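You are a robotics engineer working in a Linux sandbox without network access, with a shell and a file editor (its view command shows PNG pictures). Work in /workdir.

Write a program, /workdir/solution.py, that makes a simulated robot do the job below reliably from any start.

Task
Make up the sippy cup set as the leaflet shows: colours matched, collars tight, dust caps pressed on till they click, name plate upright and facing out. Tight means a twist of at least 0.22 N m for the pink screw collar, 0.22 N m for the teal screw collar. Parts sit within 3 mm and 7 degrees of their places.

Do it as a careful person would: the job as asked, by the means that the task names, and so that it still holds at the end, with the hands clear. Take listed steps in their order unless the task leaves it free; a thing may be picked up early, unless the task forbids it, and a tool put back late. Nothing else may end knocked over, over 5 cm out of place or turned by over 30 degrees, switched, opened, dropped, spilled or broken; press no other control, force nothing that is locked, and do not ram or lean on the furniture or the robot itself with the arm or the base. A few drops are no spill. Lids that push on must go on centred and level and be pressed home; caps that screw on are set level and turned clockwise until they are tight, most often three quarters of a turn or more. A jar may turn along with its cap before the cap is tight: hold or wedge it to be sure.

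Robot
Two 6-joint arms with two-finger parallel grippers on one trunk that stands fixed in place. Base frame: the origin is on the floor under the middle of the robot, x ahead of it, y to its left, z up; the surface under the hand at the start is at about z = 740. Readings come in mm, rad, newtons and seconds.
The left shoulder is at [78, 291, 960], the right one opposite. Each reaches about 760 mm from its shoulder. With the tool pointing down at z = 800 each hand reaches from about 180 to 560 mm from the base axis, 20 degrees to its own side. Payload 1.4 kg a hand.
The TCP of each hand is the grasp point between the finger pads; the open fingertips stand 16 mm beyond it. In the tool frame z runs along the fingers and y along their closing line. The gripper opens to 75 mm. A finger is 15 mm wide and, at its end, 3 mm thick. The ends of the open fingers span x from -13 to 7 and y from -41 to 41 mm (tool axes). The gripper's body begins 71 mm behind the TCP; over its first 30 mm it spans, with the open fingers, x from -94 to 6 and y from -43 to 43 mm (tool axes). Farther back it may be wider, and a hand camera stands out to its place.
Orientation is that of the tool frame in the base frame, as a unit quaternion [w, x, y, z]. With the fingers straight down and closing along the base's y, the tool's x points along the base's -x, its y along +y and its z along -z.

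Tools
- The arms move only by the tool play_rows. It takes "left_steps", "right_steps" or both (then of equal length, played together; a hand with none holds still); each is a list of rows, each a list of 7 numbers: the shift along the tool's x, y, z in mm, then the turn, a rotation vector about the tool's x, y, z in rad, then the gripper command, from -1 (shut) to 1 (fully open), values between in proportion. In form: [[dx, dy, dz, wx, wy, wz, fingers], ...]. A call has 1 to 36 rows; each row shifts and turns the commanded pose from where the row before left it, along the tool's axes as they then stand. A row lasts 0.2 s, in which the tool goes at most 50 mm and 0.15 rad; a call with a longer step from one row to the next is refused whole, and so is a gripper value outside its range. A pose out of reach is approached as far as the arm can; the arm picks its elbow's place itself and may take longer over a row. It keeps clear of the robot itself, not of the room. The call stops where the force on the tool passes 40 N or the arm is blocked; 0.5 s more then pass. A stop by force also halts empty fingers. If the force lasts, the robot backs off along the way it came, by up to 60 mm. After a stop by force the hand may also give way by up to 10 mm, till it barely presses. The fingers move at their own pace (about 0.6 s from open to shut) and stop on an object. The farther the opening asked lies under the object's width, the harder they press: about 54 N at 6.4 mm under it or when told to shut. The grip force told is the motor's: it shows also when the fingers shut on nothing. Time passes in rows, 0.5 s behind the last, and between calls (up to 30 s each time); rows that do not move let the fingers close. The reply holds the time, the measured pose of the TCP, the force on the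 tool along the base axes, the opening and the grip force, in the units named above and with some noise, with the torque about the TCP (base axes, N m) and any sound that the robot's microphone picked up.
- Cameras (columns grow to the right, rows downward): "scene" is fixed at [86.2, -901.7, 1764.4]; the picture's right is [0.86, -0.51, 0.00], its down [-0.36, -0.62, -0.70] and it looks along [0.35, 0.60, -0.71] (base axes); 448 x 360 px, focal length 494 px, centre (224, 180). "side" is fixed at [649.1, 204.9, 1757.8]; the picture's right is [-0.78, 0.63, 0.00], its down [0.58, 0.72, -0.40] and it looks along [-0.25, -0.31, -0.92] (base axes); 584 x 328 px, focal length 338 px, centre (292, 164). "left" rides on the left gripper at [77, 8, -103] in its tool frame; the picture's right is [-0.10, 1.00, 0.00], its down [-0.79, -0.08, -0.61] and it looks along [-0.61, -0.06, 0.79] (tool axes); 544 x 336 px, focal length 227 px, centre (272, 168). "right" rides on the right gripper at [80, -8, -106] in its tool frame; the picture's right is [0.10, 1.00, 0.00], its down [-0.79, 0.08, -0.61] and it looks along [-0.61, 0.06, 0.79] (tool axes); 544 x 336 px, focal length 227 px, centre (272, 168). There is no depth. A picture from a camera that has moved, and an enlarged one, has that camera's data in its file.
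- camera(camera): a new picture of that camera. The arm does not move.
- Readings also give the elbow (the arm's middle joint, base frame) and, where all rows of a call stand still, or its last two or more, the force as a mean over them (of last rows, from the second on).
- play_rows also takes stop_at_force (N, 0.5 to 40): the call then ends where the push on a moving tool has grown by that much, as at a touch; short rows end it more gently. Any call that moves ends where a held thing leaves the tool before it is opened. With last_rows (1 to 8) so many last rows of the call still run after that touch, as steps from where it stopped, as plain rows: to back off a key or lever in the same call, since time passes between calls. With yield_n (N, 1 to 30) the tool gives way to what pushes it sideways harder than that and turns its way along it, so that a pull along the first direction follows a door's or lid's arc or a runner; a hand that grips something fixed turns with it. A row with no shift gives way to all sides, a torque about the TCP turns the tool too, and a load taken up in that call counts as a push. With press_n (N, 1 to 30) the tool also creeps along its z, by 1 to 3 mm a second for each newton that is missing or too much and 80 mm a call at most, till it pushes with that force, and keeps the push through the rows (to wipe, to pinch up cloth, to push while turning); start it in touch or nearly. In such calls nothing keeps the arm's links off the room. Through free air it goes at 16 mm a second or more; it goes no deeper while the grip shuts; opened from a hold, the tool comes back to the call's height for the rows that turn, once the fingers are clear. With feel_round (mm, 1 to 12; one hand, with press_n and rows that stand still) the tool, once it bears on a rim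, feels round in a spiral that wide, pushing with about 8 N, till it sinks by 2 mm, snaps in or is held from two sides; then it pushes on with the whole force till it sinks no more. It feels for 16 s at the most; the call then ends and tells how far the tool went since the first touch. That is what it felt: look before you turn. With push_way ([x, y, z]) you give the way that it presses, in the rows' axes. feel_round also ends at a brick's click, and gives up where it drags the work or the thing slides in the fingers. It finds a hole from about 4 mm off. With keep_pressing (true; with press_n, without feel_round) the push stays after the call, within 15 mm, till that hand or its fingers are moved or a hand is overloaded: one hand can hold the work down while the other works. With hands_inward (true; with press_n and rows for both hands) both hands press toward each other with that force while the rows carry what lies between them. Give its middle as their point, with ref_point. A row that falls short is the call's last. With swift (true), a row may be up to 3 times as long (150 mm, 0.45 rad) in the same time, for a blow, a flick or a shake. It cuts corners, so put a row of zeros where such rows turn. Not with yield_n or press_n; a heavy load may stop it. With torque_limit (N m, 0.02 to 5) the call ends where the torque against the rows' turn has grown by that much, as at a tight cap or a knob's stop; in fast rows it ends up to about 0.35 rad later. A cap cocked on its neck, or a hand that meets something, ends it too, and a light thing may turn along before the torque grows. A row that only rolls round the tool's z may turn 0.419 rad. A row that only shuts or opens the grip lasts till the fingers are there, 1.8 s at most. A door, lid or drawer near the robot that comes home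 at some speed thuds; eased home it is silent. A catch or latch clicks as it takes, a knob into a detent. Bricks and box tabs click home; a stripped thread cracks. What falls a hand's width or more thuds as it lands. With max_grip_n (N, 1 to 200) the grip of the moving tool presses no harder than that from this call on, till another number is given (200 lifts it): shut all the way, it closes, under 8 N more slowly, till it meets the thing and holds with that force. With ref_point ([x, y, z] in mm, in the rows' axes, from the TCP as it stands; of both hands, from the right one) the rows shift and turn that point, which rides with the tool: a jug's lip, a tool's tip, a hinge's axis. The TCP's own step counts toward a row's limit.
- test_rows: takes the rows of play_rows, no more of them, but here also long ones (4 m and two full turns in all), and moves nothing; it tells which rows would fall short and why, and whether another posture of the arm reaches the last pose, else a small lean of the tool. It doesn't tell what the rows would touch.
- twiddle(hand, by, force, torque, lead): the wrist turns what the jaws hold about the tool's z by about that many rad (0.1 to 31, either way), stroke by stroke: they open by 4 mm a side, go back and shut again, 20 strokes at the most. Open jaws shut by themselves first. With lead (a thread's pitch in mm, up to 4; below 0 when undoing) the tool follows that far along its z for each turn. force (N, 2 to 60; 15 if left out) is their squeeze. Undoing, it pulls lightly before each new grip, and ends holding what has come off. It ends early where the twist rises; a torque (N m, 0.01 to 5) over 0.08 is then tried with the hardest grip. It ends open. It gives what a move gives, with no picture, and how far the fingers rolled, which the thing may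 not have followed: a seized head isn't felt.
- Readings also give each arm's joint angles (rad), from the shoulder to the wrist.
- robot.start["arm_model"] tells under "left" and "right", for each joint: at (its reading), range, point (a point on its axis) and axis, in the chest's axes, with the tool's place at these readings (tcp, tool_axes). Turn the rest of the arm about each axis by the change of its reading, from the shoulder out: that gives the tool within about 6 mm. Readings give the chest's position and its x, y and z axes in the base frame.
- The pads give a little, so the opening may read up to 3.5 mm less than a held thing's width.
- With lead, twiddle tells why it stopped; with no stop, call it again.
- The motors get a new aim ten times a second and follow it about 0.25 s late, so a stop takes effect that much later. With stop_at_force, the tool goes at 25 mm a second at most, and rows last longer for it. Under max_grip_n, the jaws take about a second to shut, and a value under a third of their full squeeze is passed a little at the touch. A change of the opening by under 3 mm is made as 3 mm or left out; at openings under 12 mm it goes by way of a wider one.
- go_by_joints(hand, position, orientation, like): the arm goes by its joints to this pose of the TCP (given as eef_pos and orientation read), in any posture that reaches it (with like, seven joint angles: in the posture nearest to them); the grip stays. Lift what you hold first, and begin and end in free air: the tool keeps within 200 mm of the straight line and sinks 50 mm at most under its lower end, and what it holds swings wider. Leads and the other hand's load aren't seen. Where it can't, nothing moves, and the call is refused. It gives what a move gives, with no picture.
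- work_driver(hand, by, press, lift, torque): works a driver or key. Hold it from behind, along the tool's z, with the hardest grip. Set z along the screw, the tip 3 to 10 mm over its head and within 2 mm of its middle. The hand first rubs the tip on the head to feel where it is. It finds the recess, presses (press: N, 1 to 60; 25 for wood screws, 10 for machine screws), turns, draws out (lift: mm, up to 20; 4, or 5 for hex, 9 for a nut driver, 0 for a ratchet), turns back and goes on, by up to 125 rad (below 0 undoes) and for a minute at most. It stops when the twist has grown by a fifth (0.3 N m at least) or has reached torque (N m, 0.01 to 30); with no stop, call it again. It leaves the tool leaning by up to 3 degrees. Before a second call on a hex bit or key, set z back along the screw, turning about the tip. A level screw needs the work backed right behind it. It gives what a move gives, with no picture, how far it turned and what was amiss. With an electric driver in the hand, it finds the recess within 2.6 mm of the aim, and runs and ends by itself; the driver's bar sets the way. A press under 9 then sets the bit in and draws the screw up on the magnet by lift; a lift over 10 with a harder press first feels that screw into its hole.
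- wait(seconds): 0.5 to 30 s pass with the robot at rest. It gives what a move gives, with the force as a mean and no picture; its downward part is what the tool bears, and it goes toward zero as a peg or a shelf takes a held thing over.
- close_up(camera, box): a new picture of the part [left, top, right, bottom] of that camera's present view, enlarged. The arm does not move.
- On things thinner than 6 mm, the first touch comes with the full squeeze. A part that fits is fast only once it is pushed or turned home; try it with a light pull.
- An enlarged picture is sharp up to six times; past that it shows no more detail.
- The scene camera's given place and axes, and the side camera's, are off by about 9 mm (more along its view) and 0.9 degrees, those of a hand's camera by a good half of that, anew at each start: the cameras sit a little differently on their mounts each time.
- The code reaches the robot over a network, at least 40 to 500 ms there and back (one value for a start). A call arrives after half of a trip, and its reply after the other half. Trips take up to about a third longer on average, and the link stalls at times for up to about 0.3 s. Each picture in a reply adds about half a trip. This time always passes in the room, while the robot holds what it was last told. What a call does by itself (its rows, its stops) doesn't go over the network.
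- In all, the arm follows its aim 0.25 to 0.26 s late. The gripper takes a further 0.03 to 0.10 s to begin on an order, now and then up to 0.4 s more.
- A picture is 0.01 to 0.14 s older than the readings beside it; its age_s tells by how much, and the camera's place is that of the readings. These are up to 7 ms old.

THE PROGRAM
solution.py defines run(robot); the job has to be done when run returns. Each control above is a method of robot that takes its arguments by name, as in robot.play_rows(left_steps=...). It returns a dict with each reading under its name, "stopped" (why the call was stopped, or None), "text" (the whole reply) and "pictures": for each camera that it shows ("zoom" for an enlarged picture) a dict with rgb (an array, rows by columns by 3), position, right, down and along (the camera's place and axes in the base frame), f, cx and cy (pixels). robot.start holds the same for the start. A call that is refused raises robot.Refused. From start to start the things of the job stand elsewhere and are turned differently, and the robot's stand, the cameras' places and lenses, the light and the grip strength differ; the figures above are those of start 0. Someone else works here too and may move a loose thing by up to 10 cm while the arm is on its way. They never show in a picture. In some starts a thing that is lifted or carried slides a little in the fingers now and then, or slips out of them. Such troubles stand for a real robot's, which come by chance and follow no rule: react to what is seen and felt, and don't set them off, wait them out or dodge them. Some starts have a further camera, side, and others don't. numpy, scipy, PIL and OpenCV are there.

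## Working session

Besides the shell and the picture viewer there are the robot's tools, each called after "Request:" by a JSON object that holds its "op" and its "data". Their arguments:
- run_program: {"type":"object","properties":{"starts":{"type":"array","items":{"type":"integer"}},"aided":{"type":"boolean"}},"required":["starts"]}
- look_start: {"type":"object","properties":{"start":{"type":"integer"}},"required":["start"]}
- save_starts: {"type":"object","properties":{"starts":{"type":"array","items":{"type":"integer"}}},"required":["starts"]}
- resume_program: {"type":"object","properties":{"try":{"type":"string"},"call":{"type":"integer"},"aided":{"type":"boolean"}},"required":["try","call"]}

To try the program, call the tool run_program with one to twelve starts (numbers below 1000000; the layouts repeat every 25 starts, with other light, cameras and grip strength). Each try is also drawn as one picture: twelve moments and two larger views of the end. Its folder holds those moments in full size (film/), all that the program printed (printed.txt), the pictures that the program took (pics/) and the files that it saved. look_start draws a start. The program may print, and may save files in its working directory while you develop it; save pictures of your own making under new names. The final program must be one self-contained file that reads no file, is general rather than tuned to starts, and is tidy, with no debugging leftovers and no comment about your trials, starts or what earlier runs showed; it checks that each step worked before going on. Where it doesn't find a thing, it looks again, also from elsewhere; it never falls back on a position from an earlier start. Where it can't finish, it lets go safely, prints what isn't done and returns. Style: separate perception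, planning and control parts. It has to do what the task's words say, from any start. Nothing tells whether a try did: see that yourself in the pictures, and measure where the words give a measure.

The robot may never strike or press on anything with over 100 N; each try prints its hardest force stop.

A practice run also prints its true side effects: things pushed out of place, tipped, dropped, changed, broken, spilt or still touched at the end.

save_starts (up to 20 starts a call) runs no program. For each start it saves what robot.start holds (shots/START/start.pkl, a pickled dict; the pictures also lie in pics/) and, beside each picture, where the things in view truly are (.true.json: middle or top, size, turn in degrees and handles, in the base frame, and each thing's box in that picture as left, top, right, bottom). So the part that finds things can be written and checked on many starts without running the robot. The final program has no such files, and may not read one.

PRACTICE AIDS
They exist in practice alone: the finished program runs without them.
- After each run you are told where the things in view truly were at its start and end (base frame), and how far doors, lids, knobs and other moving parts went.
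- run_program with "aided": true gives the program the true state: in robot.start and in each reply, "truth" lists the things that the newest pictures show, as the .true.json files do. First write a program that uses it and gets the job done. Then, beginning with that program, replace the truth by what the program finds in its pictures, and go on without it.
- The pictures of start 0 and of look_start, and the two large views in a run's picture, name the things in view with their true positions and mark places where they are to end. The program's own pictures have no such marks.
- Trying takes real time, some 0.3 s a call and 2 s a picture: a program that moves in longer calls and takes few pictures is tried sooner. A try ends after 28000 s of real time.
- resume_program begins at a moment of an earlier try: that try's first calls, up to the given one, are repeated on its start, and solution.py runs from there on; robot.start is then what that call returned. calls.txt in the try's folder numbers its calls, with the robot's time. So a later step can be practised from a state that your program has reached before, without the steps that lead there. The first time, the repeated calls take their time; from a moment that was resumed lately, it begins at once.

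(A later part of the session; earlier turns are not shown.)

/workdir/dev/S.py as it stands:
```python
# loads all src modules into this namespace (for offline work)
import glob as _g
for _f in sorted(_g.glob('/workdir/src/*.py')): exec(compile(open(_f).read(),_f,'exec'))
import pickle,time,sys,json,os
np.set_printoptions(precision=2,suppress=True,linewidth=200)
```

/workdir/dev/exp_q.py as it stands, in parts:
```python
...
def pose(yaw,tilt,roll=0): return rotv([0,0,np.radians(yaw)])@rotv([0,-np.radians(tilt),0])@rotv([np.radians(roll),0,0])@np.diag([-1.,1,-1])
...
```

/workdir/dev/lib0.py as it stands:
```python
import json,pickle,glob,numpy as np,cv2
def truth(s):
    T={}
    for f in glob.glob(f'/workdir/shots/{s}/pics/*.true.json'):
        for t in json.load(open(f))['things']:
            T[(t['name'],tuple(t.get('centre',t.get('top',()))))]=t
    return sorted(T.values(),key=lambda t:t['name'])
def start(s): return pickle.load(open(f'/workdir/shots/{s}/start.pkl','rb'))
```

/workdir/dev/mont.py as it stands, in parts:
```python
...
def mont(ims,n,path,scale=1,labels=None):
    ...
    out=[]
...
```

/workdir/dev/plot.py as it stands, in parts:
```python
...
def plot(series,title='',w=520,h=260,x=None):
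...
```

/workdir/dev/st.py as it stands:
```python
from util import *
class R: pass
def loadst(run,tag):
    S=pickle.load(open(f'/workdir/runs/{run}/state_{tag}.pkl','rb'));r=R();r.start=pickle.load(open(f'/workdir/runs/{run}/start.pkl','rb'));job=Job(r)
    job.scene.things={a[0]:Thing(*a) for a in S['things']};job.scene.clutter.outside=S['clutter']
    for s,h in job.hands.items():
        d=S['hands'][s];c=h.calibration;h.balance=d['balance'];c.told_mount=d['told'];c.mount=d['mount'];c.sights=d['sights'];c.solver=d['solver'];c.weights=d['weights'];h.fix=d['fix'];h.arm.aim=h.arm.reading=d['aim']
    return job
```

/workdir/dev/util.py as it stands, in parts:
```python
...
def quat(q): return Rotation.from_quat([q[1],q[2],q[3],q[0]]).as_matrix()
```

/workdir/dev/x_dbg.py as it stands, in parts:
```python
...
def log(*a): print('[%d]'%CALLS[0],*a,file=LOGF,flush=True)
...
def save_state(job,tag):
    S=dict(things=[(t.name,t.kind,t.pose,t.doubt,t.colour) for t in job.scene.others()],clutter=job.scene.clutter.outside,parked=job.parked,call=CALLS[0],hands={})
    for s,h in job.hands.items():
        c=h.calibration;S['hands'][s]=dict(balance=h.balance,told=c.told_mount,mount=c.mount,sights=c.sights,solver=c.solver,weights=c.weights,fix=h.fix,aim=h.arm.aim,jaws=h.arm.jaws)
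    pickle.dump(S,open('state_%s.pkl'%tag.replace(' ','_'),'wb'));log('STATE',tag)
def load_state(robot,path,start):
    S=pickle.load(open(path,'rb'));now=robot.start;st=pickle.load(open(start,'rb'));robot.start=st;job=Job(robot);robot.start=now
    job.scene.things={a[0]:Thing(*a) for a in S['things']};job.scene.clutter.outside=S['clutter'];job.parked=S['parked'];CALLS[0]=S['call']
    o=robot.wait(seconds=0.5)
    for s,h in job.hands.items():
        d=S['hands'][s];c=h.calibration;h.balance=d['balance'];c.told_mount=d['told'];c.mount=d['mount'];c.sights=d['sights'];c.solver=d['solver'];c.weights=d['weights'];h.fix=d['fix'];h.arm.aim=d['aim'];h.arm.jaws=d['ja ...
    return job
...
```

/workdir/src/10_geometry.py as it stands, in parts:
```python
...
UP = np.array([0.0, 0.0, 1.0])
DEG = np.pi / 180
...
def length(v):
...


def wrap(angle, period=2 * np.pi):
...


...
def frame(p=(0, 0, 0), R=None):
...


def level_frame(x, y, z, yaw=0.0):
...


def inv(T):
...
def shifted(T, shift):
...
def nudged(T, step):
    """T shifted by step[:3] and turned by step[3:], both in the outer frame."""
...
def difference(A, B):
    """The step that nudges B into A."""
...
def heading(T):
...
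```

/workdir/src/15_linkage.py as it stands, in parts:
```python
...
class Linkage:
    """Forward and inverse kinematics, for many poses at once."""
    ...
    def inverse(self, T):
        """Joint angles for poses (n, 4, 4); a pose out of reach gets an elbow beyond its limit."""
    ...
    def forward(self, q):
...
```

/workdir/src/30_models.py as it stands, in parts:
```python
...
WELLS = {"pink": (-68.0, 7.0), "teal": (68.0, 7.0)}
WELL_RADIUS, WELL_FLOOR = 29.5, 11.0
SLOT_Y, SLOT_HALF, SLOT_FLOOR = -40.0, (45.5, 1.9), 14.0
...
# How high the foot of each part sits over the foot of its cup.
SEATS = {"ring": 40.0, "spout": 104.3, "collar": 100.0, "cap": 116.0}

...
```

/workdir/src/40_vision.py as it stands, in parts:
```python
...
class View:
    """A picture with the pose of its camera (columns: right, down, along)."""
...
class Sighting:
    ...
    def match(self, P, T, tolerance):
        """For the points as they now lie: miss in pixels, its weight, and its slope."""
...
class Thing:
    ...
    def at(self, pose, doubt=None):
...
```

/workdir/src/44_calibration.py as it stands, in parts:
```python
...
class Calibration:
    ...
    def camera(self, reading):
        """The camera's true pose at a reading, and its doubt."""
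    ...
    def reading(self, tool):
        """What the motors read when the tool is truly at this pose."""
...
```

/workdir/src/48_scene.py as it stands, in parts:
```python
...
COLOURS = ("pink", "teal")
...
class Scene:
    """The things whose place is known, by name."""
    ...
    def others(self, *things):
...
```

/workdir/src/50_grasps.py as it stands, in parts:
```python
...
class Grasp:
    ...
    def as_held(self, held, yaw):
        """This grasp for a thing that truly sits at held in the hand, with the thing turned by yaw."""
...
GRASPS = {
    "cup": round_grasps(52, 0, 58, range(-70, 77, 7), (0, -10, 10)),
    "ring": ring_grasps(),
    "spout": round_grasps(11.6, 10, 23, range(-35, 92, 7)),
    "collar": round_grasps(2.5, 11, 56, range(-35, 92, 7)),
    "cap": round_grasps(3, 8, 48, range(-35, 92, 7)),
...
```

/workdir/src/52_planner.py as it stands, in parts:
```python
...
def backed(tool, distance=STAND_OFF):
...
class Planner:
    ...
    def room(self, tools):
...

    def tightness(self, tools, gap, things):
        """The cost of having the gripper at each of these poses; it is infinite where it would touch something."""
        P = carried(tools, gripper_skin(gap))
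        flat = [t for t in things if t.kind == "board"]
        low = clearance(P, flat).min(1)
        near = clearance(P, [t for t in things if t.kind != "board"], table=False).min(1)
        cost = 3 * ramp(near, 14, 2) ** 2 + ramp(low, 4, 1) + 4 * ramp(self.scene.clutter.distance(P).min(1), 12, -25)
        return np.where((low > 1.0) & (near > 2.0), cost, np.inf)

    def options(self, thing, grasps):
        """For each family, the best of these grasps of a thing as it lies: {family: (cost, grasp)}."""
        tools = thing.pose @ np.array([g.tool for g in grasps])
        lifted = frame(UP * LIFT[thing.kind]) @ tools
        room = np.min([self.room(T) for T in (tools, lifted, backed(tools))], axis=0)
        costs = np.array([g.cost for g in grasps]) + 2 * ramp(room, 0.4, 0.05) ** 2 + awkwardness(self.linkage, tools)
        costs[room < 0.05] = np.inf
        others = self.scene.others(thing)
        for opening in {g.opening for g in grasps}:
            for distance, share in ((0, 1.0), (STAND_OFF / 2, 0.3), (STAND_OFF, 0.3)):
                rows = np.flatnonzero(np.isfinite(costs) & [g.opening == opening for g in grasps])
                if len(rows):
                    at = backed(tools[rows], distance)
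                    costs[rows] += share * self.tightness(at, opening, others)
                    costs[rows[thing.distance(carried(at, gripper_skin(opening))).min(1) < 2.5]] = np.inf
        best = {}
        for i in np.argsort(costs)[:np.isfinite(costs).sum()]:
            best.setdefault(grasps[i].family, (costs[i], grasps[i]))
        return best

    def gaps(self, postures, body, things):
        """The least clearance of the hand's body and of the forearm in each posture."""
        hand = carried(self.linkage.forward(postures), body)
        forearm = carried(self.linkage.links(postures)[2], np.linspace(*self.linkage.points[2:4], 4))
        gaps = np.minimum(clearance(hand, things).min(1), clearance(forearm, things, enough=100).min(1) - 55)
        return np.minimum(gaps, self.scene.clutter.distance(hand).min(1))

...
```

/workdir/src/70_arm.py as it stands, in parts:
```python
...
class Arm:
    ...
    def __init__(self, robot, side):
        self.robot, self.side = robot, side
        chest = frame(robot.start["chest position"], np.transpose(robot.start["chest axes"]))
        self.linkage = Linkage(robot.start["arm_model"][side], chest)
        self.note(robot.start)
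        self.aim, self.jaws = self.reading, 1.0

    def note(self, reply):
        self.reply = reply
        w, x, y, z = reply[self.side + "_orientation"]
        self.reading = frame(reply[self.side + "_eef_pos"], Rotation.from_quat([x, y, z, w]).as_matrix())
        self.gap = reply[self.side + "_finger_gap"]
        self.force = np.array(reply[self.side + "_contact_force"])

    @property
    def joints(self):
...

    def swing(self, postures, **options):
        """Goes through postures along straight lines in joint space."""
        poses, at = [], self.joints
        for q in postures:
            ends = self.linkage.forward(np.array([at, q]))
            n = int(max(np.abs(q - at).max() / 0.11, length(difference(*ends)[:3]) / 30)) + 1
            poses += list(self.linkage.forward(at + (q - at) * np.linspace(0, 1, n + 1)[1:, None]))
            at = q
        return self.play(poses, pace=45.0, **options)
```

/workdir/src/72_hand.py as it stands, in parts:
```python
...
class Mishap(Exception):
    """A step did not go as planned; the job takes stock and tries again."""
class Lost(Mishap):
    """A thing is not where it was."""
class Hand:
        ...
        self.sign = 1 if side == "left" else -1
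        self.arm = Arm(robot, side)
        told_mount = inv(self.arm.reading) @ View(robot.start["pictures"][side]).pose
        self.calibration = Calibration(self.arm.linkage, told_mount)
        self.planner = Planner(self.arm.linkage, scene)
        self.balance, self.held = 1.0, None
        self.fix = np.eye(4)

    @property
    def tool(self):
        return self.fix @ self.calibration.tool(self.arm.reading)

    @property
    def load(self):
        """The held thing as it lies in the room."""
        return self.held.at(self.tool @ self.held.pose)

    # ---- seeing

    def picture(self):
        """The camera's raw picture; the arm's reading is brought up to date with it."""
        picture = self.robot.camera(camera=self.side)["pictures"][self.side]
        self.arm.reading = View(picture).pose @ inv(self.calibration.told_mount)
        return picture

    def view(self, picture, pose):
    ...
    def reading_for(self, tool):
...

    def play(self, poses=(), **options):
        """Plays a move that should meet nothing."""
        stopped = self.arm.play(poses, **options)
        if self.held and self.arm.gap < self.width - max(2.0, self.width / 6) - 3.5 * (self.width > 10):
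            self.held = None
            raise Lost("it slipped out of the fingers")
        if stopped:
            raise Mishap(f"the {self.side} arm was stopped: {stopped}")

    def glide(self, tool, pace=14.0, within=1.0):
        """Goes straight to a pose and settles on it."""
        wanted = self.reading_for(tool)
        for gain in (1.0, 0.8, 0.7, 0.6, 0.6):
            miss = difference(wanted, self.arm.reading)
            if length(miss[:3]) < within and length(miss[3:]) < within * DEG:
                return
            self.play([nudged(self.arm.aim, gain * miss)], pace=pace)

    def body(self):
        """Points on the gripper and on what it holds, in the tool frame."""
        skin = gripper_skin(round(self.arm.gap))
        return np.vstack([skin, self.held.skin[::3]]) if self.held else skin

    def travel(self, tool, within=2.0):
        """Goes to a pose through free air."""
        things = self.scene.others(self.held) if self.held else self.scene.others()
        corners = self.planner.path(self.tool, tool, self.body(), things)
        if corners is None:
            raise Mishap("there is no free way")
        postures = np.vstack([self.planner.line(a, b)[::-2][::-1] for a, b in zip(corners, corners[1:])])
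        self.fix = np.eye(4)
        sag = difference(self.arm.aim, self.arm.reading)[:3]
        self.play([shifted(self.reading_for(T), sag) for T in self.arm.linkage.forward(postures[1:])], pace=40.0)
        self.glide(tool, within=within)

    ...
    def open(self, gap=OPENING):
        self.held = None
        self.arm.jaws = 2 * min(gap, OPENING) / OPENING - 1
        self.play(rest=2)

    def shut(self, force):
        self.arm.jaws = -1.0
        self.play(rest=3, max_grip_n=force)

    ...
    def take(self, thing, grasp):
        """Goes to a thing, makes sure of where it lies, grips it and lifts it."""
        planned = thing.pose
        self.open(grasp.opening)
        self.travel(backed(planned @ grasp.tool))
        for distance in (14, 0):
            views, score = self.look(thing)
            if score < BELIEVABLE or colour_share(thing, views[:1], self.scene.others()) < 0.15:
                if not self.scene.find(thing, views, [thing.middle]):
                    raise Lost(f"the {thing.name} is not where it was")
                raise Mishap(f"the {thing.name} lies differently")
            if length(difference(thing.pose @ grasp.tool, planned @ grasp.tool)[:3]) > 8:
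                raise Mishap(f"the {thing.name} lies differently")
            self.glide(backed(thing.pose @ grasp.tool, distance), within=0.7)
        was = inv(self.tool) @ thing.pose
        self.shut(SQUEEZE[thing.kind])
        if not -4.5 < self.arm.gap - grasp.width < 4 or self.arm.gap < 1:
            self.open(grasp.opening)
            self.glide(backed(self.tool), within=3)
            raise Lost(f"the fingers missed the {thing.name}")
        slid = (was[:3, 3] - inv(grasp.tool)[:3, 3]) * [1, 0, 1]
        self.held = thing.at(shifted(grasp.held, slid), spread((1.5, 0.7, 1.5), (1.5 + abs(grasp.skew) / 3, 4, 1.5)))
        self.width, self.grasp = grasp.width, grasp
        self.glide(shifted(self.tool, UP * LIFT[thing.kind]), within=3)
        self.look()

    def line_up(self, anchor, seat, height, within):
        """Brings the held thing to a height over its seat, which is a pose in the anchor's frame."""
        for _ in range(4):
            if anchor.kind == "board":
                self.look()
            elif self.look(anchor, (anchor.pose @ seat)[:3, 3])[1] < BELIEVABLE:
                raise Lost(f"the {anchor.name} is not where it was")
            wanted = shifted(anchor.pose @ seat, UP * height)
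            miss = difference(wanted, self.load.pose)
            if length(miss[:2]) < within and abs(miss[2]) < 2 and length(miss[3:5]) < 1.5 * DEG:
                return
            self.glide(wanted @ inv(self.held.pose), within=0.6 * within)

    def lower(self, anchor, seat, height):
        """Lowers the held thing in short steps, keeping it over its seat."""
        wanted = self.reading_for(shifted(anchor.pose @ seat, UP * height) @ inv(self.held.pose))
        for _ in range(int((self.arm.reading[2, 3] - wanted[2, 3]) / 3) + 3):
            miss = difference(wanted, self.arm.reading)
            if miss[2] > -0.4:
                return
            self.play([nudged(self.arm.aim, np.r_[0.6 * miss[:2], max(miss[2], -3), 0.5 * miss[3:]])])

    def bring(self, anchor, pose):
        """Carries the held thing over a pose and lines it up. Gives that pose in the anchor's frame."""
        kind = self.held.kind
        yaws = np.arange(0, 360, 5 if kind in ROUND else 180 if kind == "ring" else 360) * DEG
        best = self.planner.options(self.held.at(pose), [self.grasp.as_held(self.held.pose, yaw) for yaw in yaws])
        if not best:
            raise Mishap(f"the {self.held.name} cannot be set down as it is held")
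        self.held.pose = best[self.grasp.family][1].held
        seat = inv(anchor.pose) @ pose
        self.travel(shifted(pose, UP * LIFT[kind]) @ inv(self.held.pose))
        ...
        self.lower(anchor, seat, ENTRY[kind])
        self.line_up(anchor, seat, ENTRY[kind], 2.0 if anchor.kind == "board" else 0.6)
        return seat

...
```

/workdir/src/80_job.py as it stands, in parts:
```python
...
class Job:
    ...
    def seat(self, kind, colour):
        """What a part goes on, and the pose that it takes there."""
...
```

View /workdir/tmp/a.png

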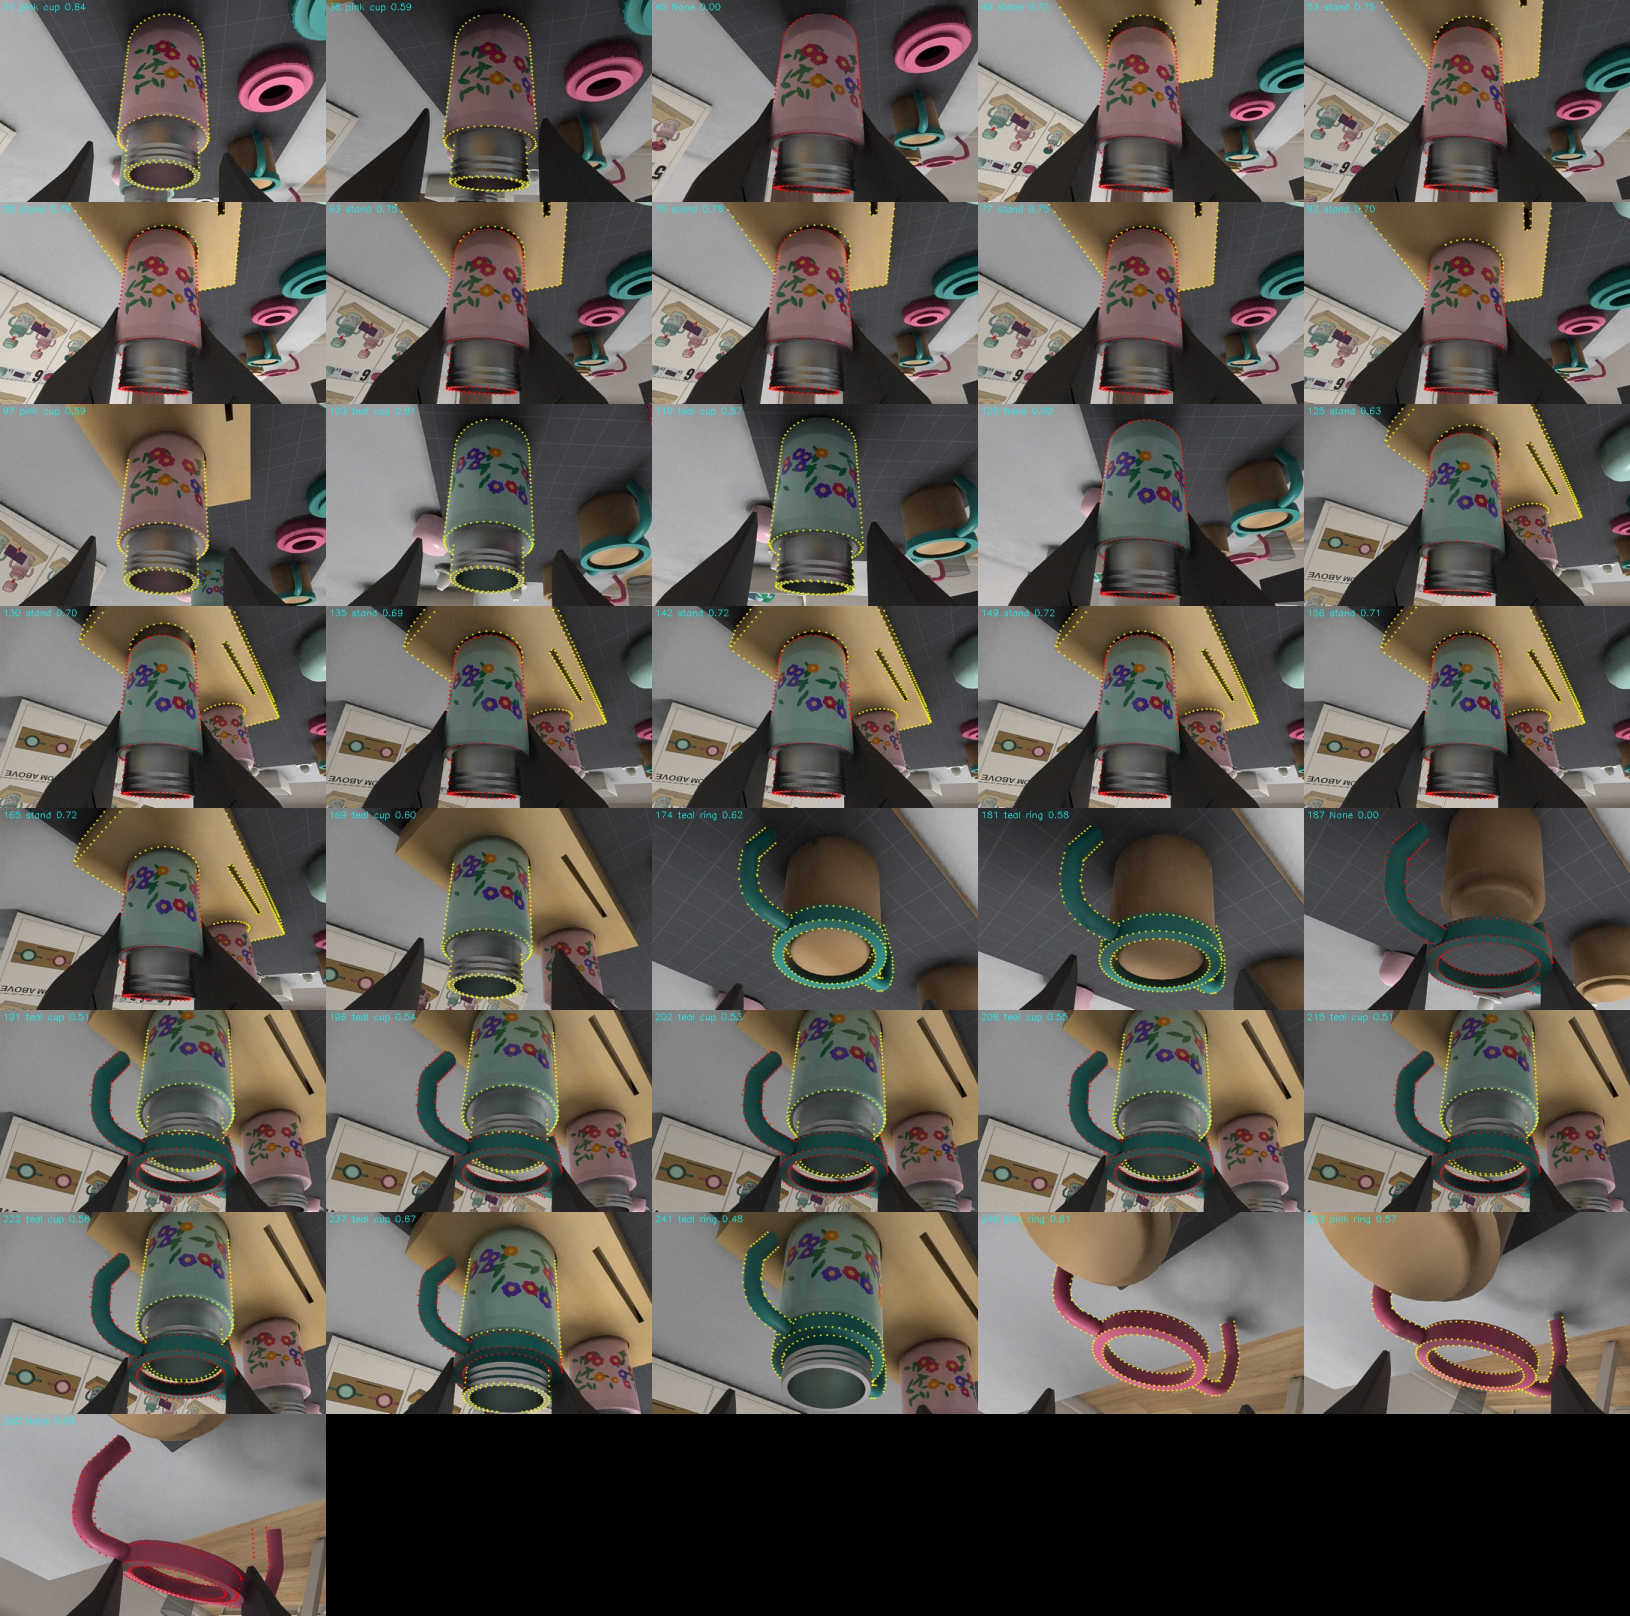

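```bash
cd /workdir/dev && python3 - <<'E'
from util import *
from plot import plot
for r in ('011_start1','012_start105'):
    st,L=pickle.load(open(f'/workdir/runs/{r}/log.pkl','rb'))
    for side in('left','right'):
        R0=frame(st[side+'_eef_pos'],quat(st[side+'_orientation']));M0=inv(R0)@View(st['pictures'][side]).pose
        print(r,side,M0[:3,3],st['pictures'][side].get('age_s'))
        for l in [l for l in L if l['side']==side][:4]:
            R=frame(l['state'][side+'_eef_pos'],quat(l['state'][side+'_orientation']));print('   ',difference(View(l['pic']).pose@inv(M0),R)*[1,1,1,57,57,57])
print(st['pictures']['right']['position'],st['pictures']['right']['right'],st['right_eef_pos'],st['right_orientation'])
import glob
f=glob.glob('/workdir/runs/01*/fine.pkl');print(f)
chest=frame(st['chest position'],np.array(st['chest axes']).T);Lk=Linkage(st['arm_model']['right'],chest);ims=[]
for ff in f[:2]:
    F=pickle.load(open(ff,'rb'));rec=sum(F.values(),[])
    A=Lk.inverse(np.array([r[0] for r in rec]));Q=Lk.inverse(np.array([r[1] for r in rec]))
    for j in range(6): ims.append(plot([(A[:,j]-A[0,j])*1000,(Q[:,j]-Q[0,j])*1000],'joint %d mrad'%j))
mont(ims,3,'/workdir/tmp/a.png')
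E
```

```text
011_start1 left [  78.94    6.68 -107.44] 0.136
    [-0.34 -0.22 -0.34 -0.04  0.02 -0.02]
    [-0.17  0.03  0.16 -0.06  0.03 -0.04]
    [ 0.32 -0.05 -0.17 -0.1   0.06  0.01]
    [ 0.61 -0.24 -0.27 -0.06 -0.08 -0.15]
011_start1 right [  78.14   -9.28 -101.11] 0.124
    [ 0.41 -0.06 -0.02 -0.02 -0.12  0.  ]
    [ 0.06  0.1  -0.08  0.02 -0.11  0.01]
    [-0.65  0.04 -0.09 -0.05  0.    0.01]
    [-0.89 -0.14 -0.5  -0.03 -0.04  0.12]
012_start105 left [  78.67    8.04 -106.87] 0.028
    [ 0.03 -0.34  0.44 -0.02 -0.06  0.02]
    [ 0.11 -0.22 -0.    0.03 -0.03  0.04]
    [ 0.11  0.32  0.1   0.05 -0.03  0.06]
    [ 0.22  0.    0.2  -0.08 -0.03  0.02]
012_start105 right [  78.54   -8.19 -105.44] 0.03
    [ 0.34  0.37 -0.42  0.   -0.03  0.02]
    [-0.05  0.13 -0.17 -0.1   0.07 -0.09]
    [-0.05  0.21 -0.27 -0.01  0.04  0.07]
    [-0.32  0.09 -0.79 -0.05  0.11 -0.06]
[ 242.1 -104.1 1077.5] [-0.11  0.99 -0.  ] [321.2, -95.7, 972.5] [0.003, -0.004, 1.0, -0.002]
['/workdir/runs/011_start15/fine.pkl', '/workdir/runs/011_start8/fine.pkl', '/workdir/runs/012_start103/fine.pkl', '/workdir/runs/011_start1/fine.pkl', '/workdir/runs/011_start9/fine.pkl', '/workdir/runs/012_start114/fine.pkl']Traceback (most recent call last):
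  File "<stdin>", line 15, in <module>
AttributeError: 'list' object has no attribute 'values'
```

View /workdir/tmp/a.png

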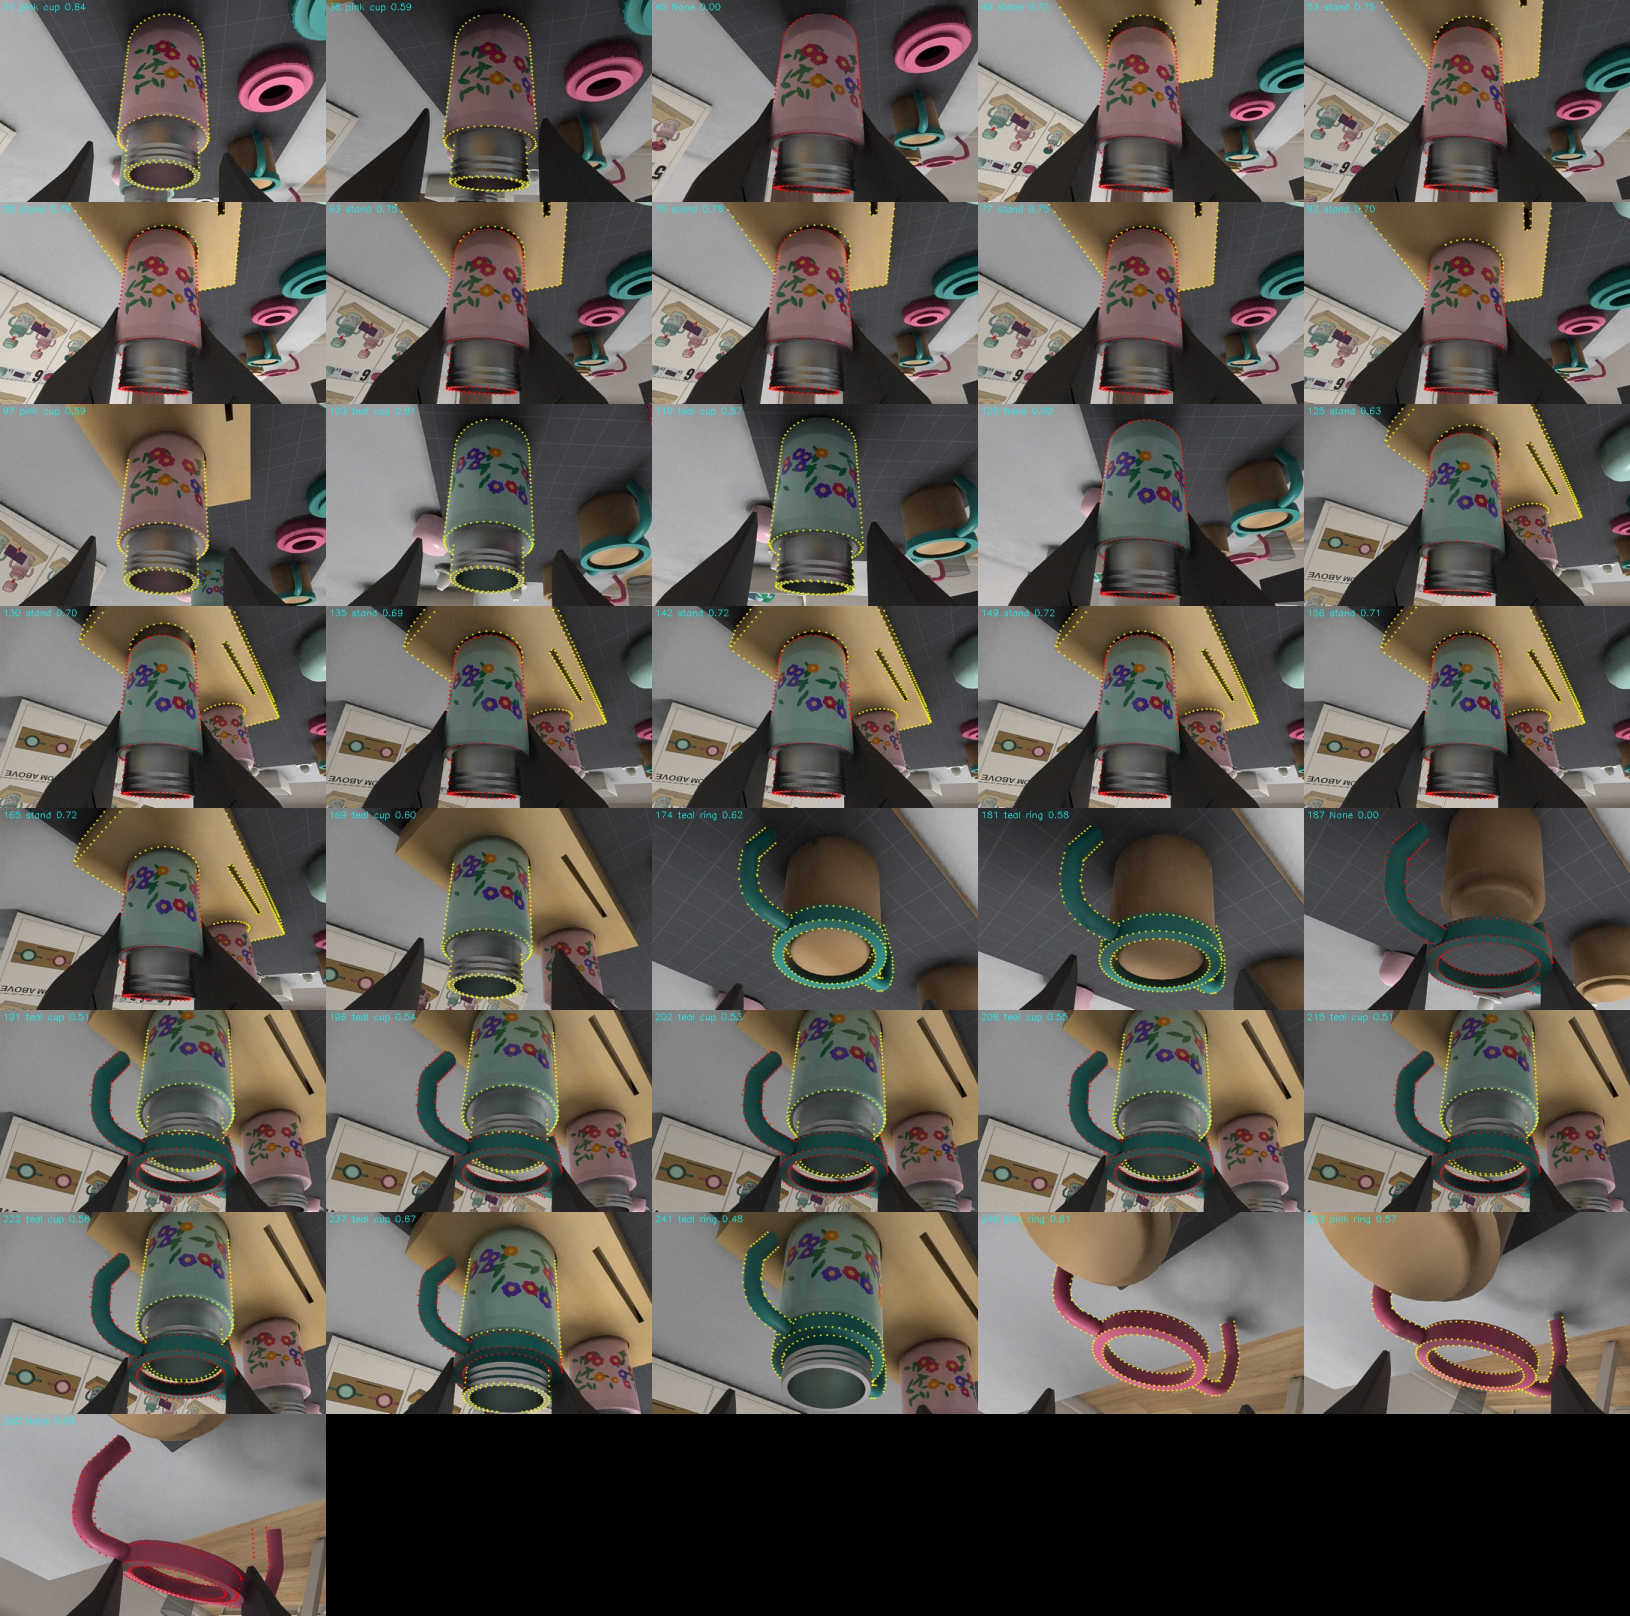

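```bash
cd /workdir/dev && python3 - <<'E'
from util import *
from plot import plot
import glob
st=start(0);chest=frame(st['chest position'],np.array(st['chest axes']).T);Lk=Linkage(st['arm_model']['right'],chest);ims=[]
for ff in glob.glob('/workdir/runs/012*/fine.pkl')[:1]:
    F=pickle.load(open(ff,'rb'));rec=sum(F.values(),[])
    A=Lk.inverse(np.array([r[0] for r in rec]));Q=Lk.inverse(np.array([r[1] for r in rec]))
    for j in range(6): ims.append(plot([(A[:,j]-A[0,j])*1000,(Q[:,j]-Q[0,j])*1000],'joint %d mrad'%j))
mont(ims,3,'/workdir/tmp/b.png')
E
```

```text
(no output)
```

View /workdir/tmp/b.png

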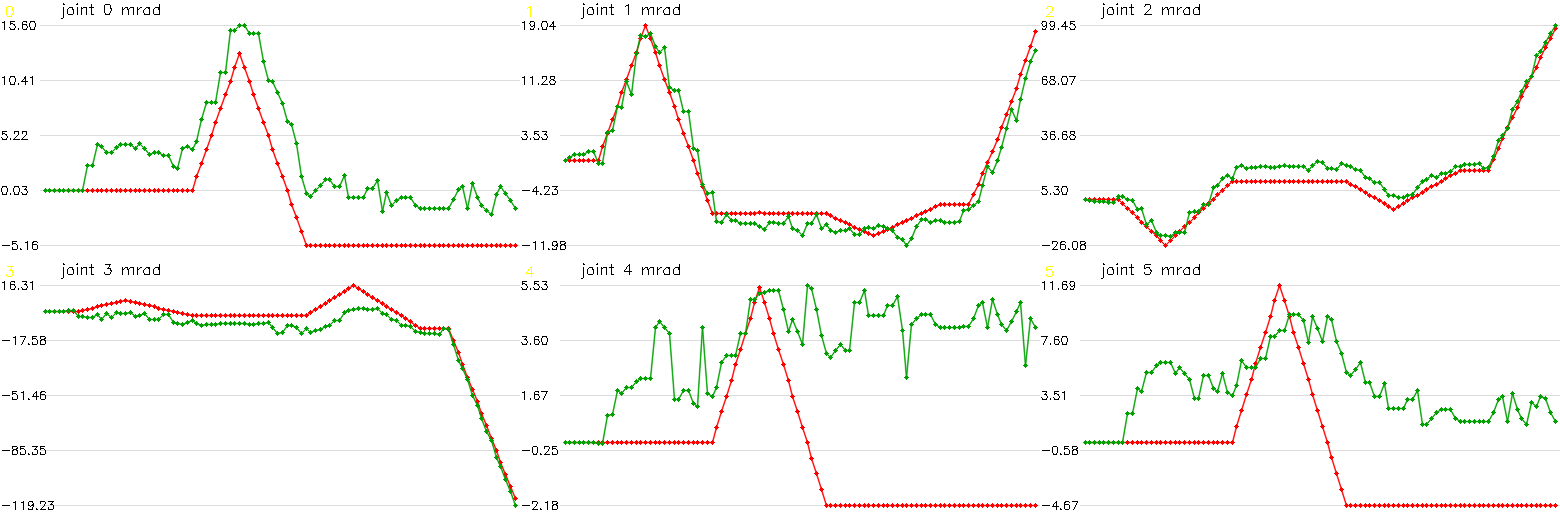

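```bash
cd /workdir && tail -1 runs/014_start0/log.txt && python3 - <<'E'
s=open('src/70_arm.py').read()
a=s.index('    def swing');s=s[:a]+'''    def go(self, readings, **options):
        """Moves so that the motors read these poses in turn, allowing for how the arm sags and trails."""
        far = length(difference(readings[-1], self.reading)[:3]) > 8
        stopped = self.play([nudged(pose, self.sag) for pose in readings], **options)
        self.steps = 0 if far or stopped else self.steps + 1
        self.sag += (1.0, 0.7, 0.5, 0.35)[min(self.steps, 3)] * (difference(self.aim, self.reading) - self.sag)
        return stopped
'''
s=s.replace('''        self.aim, self.jaws = self.reading, 1.0
''','''        self.aim, self.jaws = self.reading, 1.0
        self.sag, self.steps = np.zeros(6), 0
''')
s=s.replace('''    @property
    def joints(self):
        return self.linkage.inverse(self.reading[None])[0]

''','')
s=s.replace('''        self.force = np.array(reply[self.side + "_contact_force"])
''','''        self.force = np.array(reply[self.side + "_contact_force"])
        self.moment = np.array(reply[self.side + "_moment"])
''')
open('src/70_arm.py','w').write(s)
s=open('src/72_hand.py').read()
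s=s.replace('''        """The camera's raw picture; the arm's reading is brought up to date with it."""
        picture = self.robot.camera(camera=self.side)["pictures"][self.side]
        self.arm.reading = View(picture).pose @ inv(self.calibration.told_mount)
        return picture
''','''        return self.robot.camera(camera=self.side)["pictures"][self.side]
''')
a=s.index('    def play(self, poses');b=s.index('    def body')
s=s[:a]+'''    def check(self, stopped):
        """Raises a mishap if a move that should have met nothing was stopped or lost its load."""
        if self.held and self.arm.gap < self.width - max(2.0, self.width / 6) - 3.5 * (self.width > 10):
            self.held = None
            raise Lost("it slipped out of the fingers")
        if stopped:
            raise Mishap(f"the {self.side} arm was stopped: {stopped}")

    def glide(self, tool, pace=14.0, within=1.0):
        """Goes straight to a pose and settles on it."""
        wanted = self.reading_for(tool)
        for _ in range(7):
            miss = difference(wanted, self.arm.reading)
            if length(miss[:3] * [1, 1, 0.7]) < within and length(miss[3:]) < max(within, 0.8) * DEG:
                return
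            self.check(self.arm.go([wanted], pace=pace))

'''+s[b:]
s=s.replace('''        sag = difference(self.arm.aim, self.arm.reading)[:3]
        self.play([shifted(self.reading_for(T), sag) for T in self.arm.linkage.forward(postures[1:])], pace=40.0)
''','''        self.check(self.arm.go([self.reading_for(T) for T in self.arm.linkage.forward(postures[1:])], pace=40.0))
''')
s=s.replace('self.play(rest=2)','self.check(self.arm.play(rest=2))').replace('self.play(rest=3, max_grip_n=force)','self.check(self.arm.play(rest=3, max_grip_n=force))')
a=s.index('        wanted = self.reading_for(shifted(anchor.pose @ seat, UP * height)');b=s.index('    def bring')
s=s[:a]+'''        wanted = self.reading_for(shifted(anchor.pose @ seat, UP * height) @ inv(self.held.pose))
        fall = self.arm.reading[2, 3] - wanted[2, 3]
        for above in np.linspace(fall, 0, int(abs(fall) / 4) + 2)[1:]:
            self.check(self.arm.go([shifted(wanted, UP * above)], pace=2.5))

'''+s[b:]
s=s.replace("        best = self.planner.options(self.held.at(pose), [self.grasp.as_held(self.held.pose, yaw) for yaw in yaws])\n","        grasps = [self.grasp.as_held(self.held.pose, yaw) for yaw in yaws]\n        best = self.planner.options(self.held.at(pose), grasps, slack=1.0)\n")
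s=s.replace('''2.0 if anchor.kind == "board" else 0.6)''','''2.0 if anchor.kind == "board" else 0.8)''').replace('within=0.6 * within','within=0.8 * within').replace('within=0.7)','within=1.0)')
open('src/72_hand.py','w').write(s)
s=open('src/52_planner.py').read()
s=s.replace('def tightness(self, tools, gap, things):','def tightness(self, tools, gap, things, slack=0.0):').replace('np.where((low > 1.0) & (near > 2.0), cost, np.inf)','np.where((low > 1.0 - 2 * slack) & (near > 2.0 - 2.5 * slack), cost, np.inf)')
s=s.replace('def options(self, thing, grasps):','def options(self, thing, grasps, slack=0.0):').replace('costs[room < 0.05] = np.inf','costs[room < 0.05 - 0.15 * slack] = np.inf').replace('self.tightness(at, opening, others)','self.tightness(at, opening, others, slack)').replace('.min(1) < 2.5]] = np.inf','.min(1) < 2.5 - 5 * slack]] = np.inf')
s=s.replace('''    def gaps(self''','''    def sweep(self, thing, grasp):
        """The widest clockwise stroke about a thing's axis with this grasp: its first and last yaw."""
        yaws = np.radians(np.arange(180, -180, -5))
        tools = np.array([thing.pose @ level_frame(0, 0, 0, yaw - heading(thing.pose @ grasp.tool) + np.pi) @ grasp.tool
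                          for yaw in yaws])
        free = np.min([self.room(T) for T in (tools, backed(tools, 20))], axis=0) > 0.15
        free &= self.tightness(tools, grasp.opening, self.scene.others(thing)) < 3.5
        runs = [list(run) for ok, run in itertools.groupby(range(len(yaws)), lambda i: free[i]) if ok]
        return tools[max(runs, key=len, default=[])]

    def gaps(self''')
open('src/52_planner.py','w').write(s)
s=open('src/30_models.py').read().replace('29.5, 11.0','29.5, 12.0').replace('"ring": 40.0','"ring": 40.5');open('src/30_models.py','w').write(s)
s=open('dev/x_dbg.py').read().replace("aim=h.arm.aim,","aim=h.arm.aim,sag=h.arm.sag,").replace("h.arm.jaws=d['jaws'];","h.arm.jaws=d['jaws'];h.arm.sag=d['sag'];");open('dev/x_dbg.py','w').write(s)
E
cat > dev/lg.sh <<'E'
#!/bin/bash
# lg.sh run from to [noplay]
f=$(ls -d /workdir/runs/$1*|head -1)/log.txt
awk -v a=$2 -v b=$3 '{ if (match($0,/^\[[0-9]+\]/)) n=substr($0,2,RLENGTH-2)+0; if (n>=a && n<=b) print }' $f | ( [ -n "$4" ] && grep -v -E 'play_rows [lr] [0-9]+  \[.*[0-9] +$' || cat ) | sed 's/array//g; s/np.float64//g; s/  */ /g; s/play_rows //; s/\[ /[/g; s/\. / /g; s/[(),]//g' | cut -c1-${W:-220}
E
chmod +x dev/lg.sh; python3 dev/build.py 99 dev/x_dbg.py dev/x_1.py; cd dev; python3 - <<'E'
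from st import *
job=loadst('014_start0','teal_ring');P=job.planners['right']
for dx,dy in ((0,0),(50,0),(50,150),(50,-100),(-50,-100)):
  for c in COLOURS:
    pose=shifted(job.seat('collar',c)[1],[dx,dy,0]);t=job.scene.things[c+' collar'].at(pose);o=str(pose[:3,3])
    sc=Scene();sc.things={k:v.at(shifted(v.pose,[dx,dy,0])) for k,v in job.scene.things.items()};P.scene=sc
    for tilt in (7,14,21,28,35,42):
        g=[g for g in GRASPS['collar'] if g.family[1]==tilt and not g.skew][0];T=P.sweep(t,g)
        o+=' | %d: %s'%(tilt,(round(wrap(heading(T[0])+np.pi)/DEG),round(wrap(heading(T[-1])+np.pi)/DEG)) if len(T) else None)
    print(o)
E
```

```text
[260] T 369.7856845855713 cpu 70.219838144
1927 lines
[ 494.41 -238.02  860.57] | 7: (115, -100) | 14: (115, -100) | 21: (111, -95) | 28: (101, -85) | 35: (96, -80) | 42: (96, -80)
[ 492.32 -374.63  861.85] | 7: (100, -120) | 14: (95, -115) | 21: (91, -110) | 28: (86, -105) | 35: (81, -100) | 42: (76, -95)
[ 544.41 -238.02  860.57] | 7: None | 14: (80, -65) | 21: (86, -75) | 28: (86, -75) | 35: (86, -75) | 42: (86, -70)
[ 542.32 -374.63  861.85] | 7: None | 14: (65, -80) | 21: (71, -90) | 28: (71, -90) | 35: (71, -90) | 42: (71, -90)
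[544.41 -88.02 860.57] | 7: None | 14: None | 21: (61, -10) | 28: (81, -35) | 35: (86, -40) | 42: (91, -45)
[ 542.32 -224.63  861.85] | 7: None | 14: (80, -65) | 21: (91, -70) | 28: (91, -70) | 35: (91, -70) | 42: (86, -70)
[ 544.41 -338.02  860.57] | 7: None | 14: (75, -85) | 21: (76, -85) | 28: (76, -85) | 35: (76, -85) | 42: (76, -85)
[ 542.32 -474.63  861.85] | 7: None | 14: None | 21: (35, -75) | 28: (46, -85) | 35: (51, -90) | 42: (51, -95)
[ 444.41 -338.02  860.57] | 7: (105, -115) | 14: (100, -110) | 21: (96, -110) | 28: (91, -105) | 35: (86, -100) | 42: (81, -95)
[ 442.32 -474.63  861.85] | 7: (85, -135) | 14: (80, -130) | 21: (76, -125) | 28: (71, -120) | 35: (66, -115) | 42: (61, -115)
```

Request:
{"op": "run_program", "data": {"starts": [0,32]}}

```text
start 0: the program ran to its end; ended at 1137 s after 780 calls; force stops 0; side effects: none; picture: runs/015_start0/film.png
truly, at the start (base frame, mm): bamboo gift stand middle [486.0, -315.0, 762.0], turned -90.0 degrees; pink sippy cup middle [460.0, -123.0, 804.0], turned -122.0 degrees; pink handle ring middle [311.0, 226.0, 770.0], turned 11.0 degrees; drinking spout middle [428.0, 285.0, 758.0], turned 126.0 degrees; teal sippy cup middle [493.0, -25.0, 804.0], turned -90.0 degrees; teal handle ring middle [373.0, 39.0, 779.0], turned -90.0 degrees; drinking spout middle [562.0, 231.0, 762.0], turned -21.0 degrees; name plate middle [365.0, -385.0, 772.0], turned -90.0 degrees; pink screw collar middle [373.0, -80.0, 759.0], turned 90.0 degrees; pink dust cap middle [558.0, 89.0, 763.0], turned 143.0 degrees; teal screw collar middle [351.0, -151.0, 759.0], turned 4.0 degrees; teal dust cap middle [377.0, -276.0, 766.0], turned 78.0 degrees; wooden block middle [373.0, 187.0,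 776.0], turned -90.0 degrees; wooden block middle [373.0, 39.0, 776.0], turned -90.0 degrees; black kit board middle [435.0, -115.0, 751.0], turned -90.0 degrees
truly, at the end (base frame, mm): bamboo gift stand middle [486.0, -315.0, 762.0], turned -90.0 degrees; pink sippy cup middle [494.0, -247.0, 816.0], turned -152.0 degrees; pink handle ring middle [494.0, -246.0, 829.0], turned -124.0 degrees; drinking spout middle [493.0, -383.0, 883.0], turned 49.0 degrees; teal sippy cup middle [493.0, -383.0, 816.0], turned -129.0 degrees; teal handle ring middle [493.0, -384.0, 829.0], turned -88.0 degrees; drinking spout middle [494.0, -247.0, 886.0], turned -124.0 degrees; name plate middle [365.0, -385.0, 772.0], turned -90.0 degrees; pink screw collar middle [373.0, -80.0, 759.0], turned 90.0 degrees; pink dust cap middle [560.0, 89.0, 763.0], turned 143.0 degrees; teal screw collar middle [351.0, -151.0, 759.0], turned 4.0 degrees; teal dust cap middle [377.0, -276.0, 766.0], turned 78.0 degrees; wooden block middle [373.0, 39.0, 776.0], turned -90.0 degrees; black kit board middle [435.0, -115.0, 751.0], turned -90.0 degrees; wooden block middle [373.0, 187.0, 776.0], turned -90.0 degrees
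pink cup True
teal cup True
teal ring True
the pink ring is not where it was set down
the pink ring is not where it was
the pink ring is not where it was
the pink ring is not where it was
the pink ring is not where it was
the pink ring lies differently
pink ring False
spout 1 True
the spout 2 is not where it was
the spout 2 is not where it was
the spout 2 is not where it was set down
the spout 2 is not where it was set down
spout 2 False

start 32: the program ran to its end; ended at 1012 s after 624 calls; force stops 0; side effects: none; picture: runs/015_start32/film.png
truly, at the start (base frame, mm): bamboo gift stand middle [486.0, -315.0, 762.0], turned -90.0 degrees; pink sippy cup middle [464.0, -109.0, 804.0], turned 42.0 degrees; pink handle ring middle [405.0, 290.0, 766.0], turned 174.0 degrees; drinking spout middle [565.0, 206.0, 759.0], turned -2.0 degrees; teal sippy cup middle [493.0, -25.0, 804.0], turned -90.0 degrees; teal handle ring middle [373.0, 39.0, 779.0], turned -90.0 degrees; drinking spout middle [569.0, 270.0, 758.0], turned -86.0 degrees; name plate middle [365.0, -385.0, 772.0], turned -90.0 degrees; pink screw collar middle [373.0, -80.0, 759.0], turned 90.0 degrees; pink dust cap middle [451.0, 87.0, 766.0], turned -163.0 degrees; teal screw collar middle [373.0, -170.0, 759.0], turned 90.0 degrees; teal dust cap middle [303.0, -352.0, 762.0], turned -31.0 degrees; black kit board middle [435.0, -115.0, 751.0], turned -90.0 degrees; wooden block middle [373.0, 39.0, 776.0], turned -90.0 degrees; wooden block middle [373.0, 187.0, 776.0], turned -90.0 degrees; sippy cup leaflet middle [721.0, -82.0, 873.0], turned -84.0 degrees
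truly, at the end (base frame, mm): bamboo gift stand middle [486.0, -315.0, 762.0], turned -90.0 degrees; pink sippy cup middle [493.0, -247.0, 816.0], turned 24.0 degrees; pink handle ring middle [492.0, -247.0, 829.0], turned 87.0 degrees; drinking spout middle [494.0, -384.0, 883.0], turned -93.0 degrees; teal sippy cup middle [493.0, -384.0, 816.0], turned -126.0 degrees; teal handle ring middle [493.0, -383.0, 829.0], turned -89.0 degrees; drinking spout middle [445.0, -16.0, 767.0], turned -132.0 degrees; name plate middle [365.0, -385.0, 772.0], turned -90.0 degrees; pink screw collar middle [373.0, -80.0, 759.0], turned 90.0 degrees; pink dust cap middle [451.0, 87.0, 766.0], turned -163.0 degrees; teal screw collar middle [373.0, -170.0, 759.0], turned 90.0 degrees; teal dust cap middle [301.0, -352.0, 761.0], turned -31.0 degrees; wooden block middle [373.0, 39.0, 776.0], turned -90.0 degrees; black kit board middle [435.0, -115.0, 751.0], turned -90.0 degrees; wooden block middle [373.0, 187.0, 776.0], turned -90.0 degrees; sippy cup leaflet middle [721.0, -82.0, 873.0], turned -84.0 degrees
pink cup True
teal cup True
teal ring True
the pink ring is not where it was
pink ring True
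spout 1 True
the spout 2 is not where it was
the spout 2 is not where it was
the spout 2 is not where it was
the spout 2 is not where it was
the spout 2 is not where it was
spout 2 False
```

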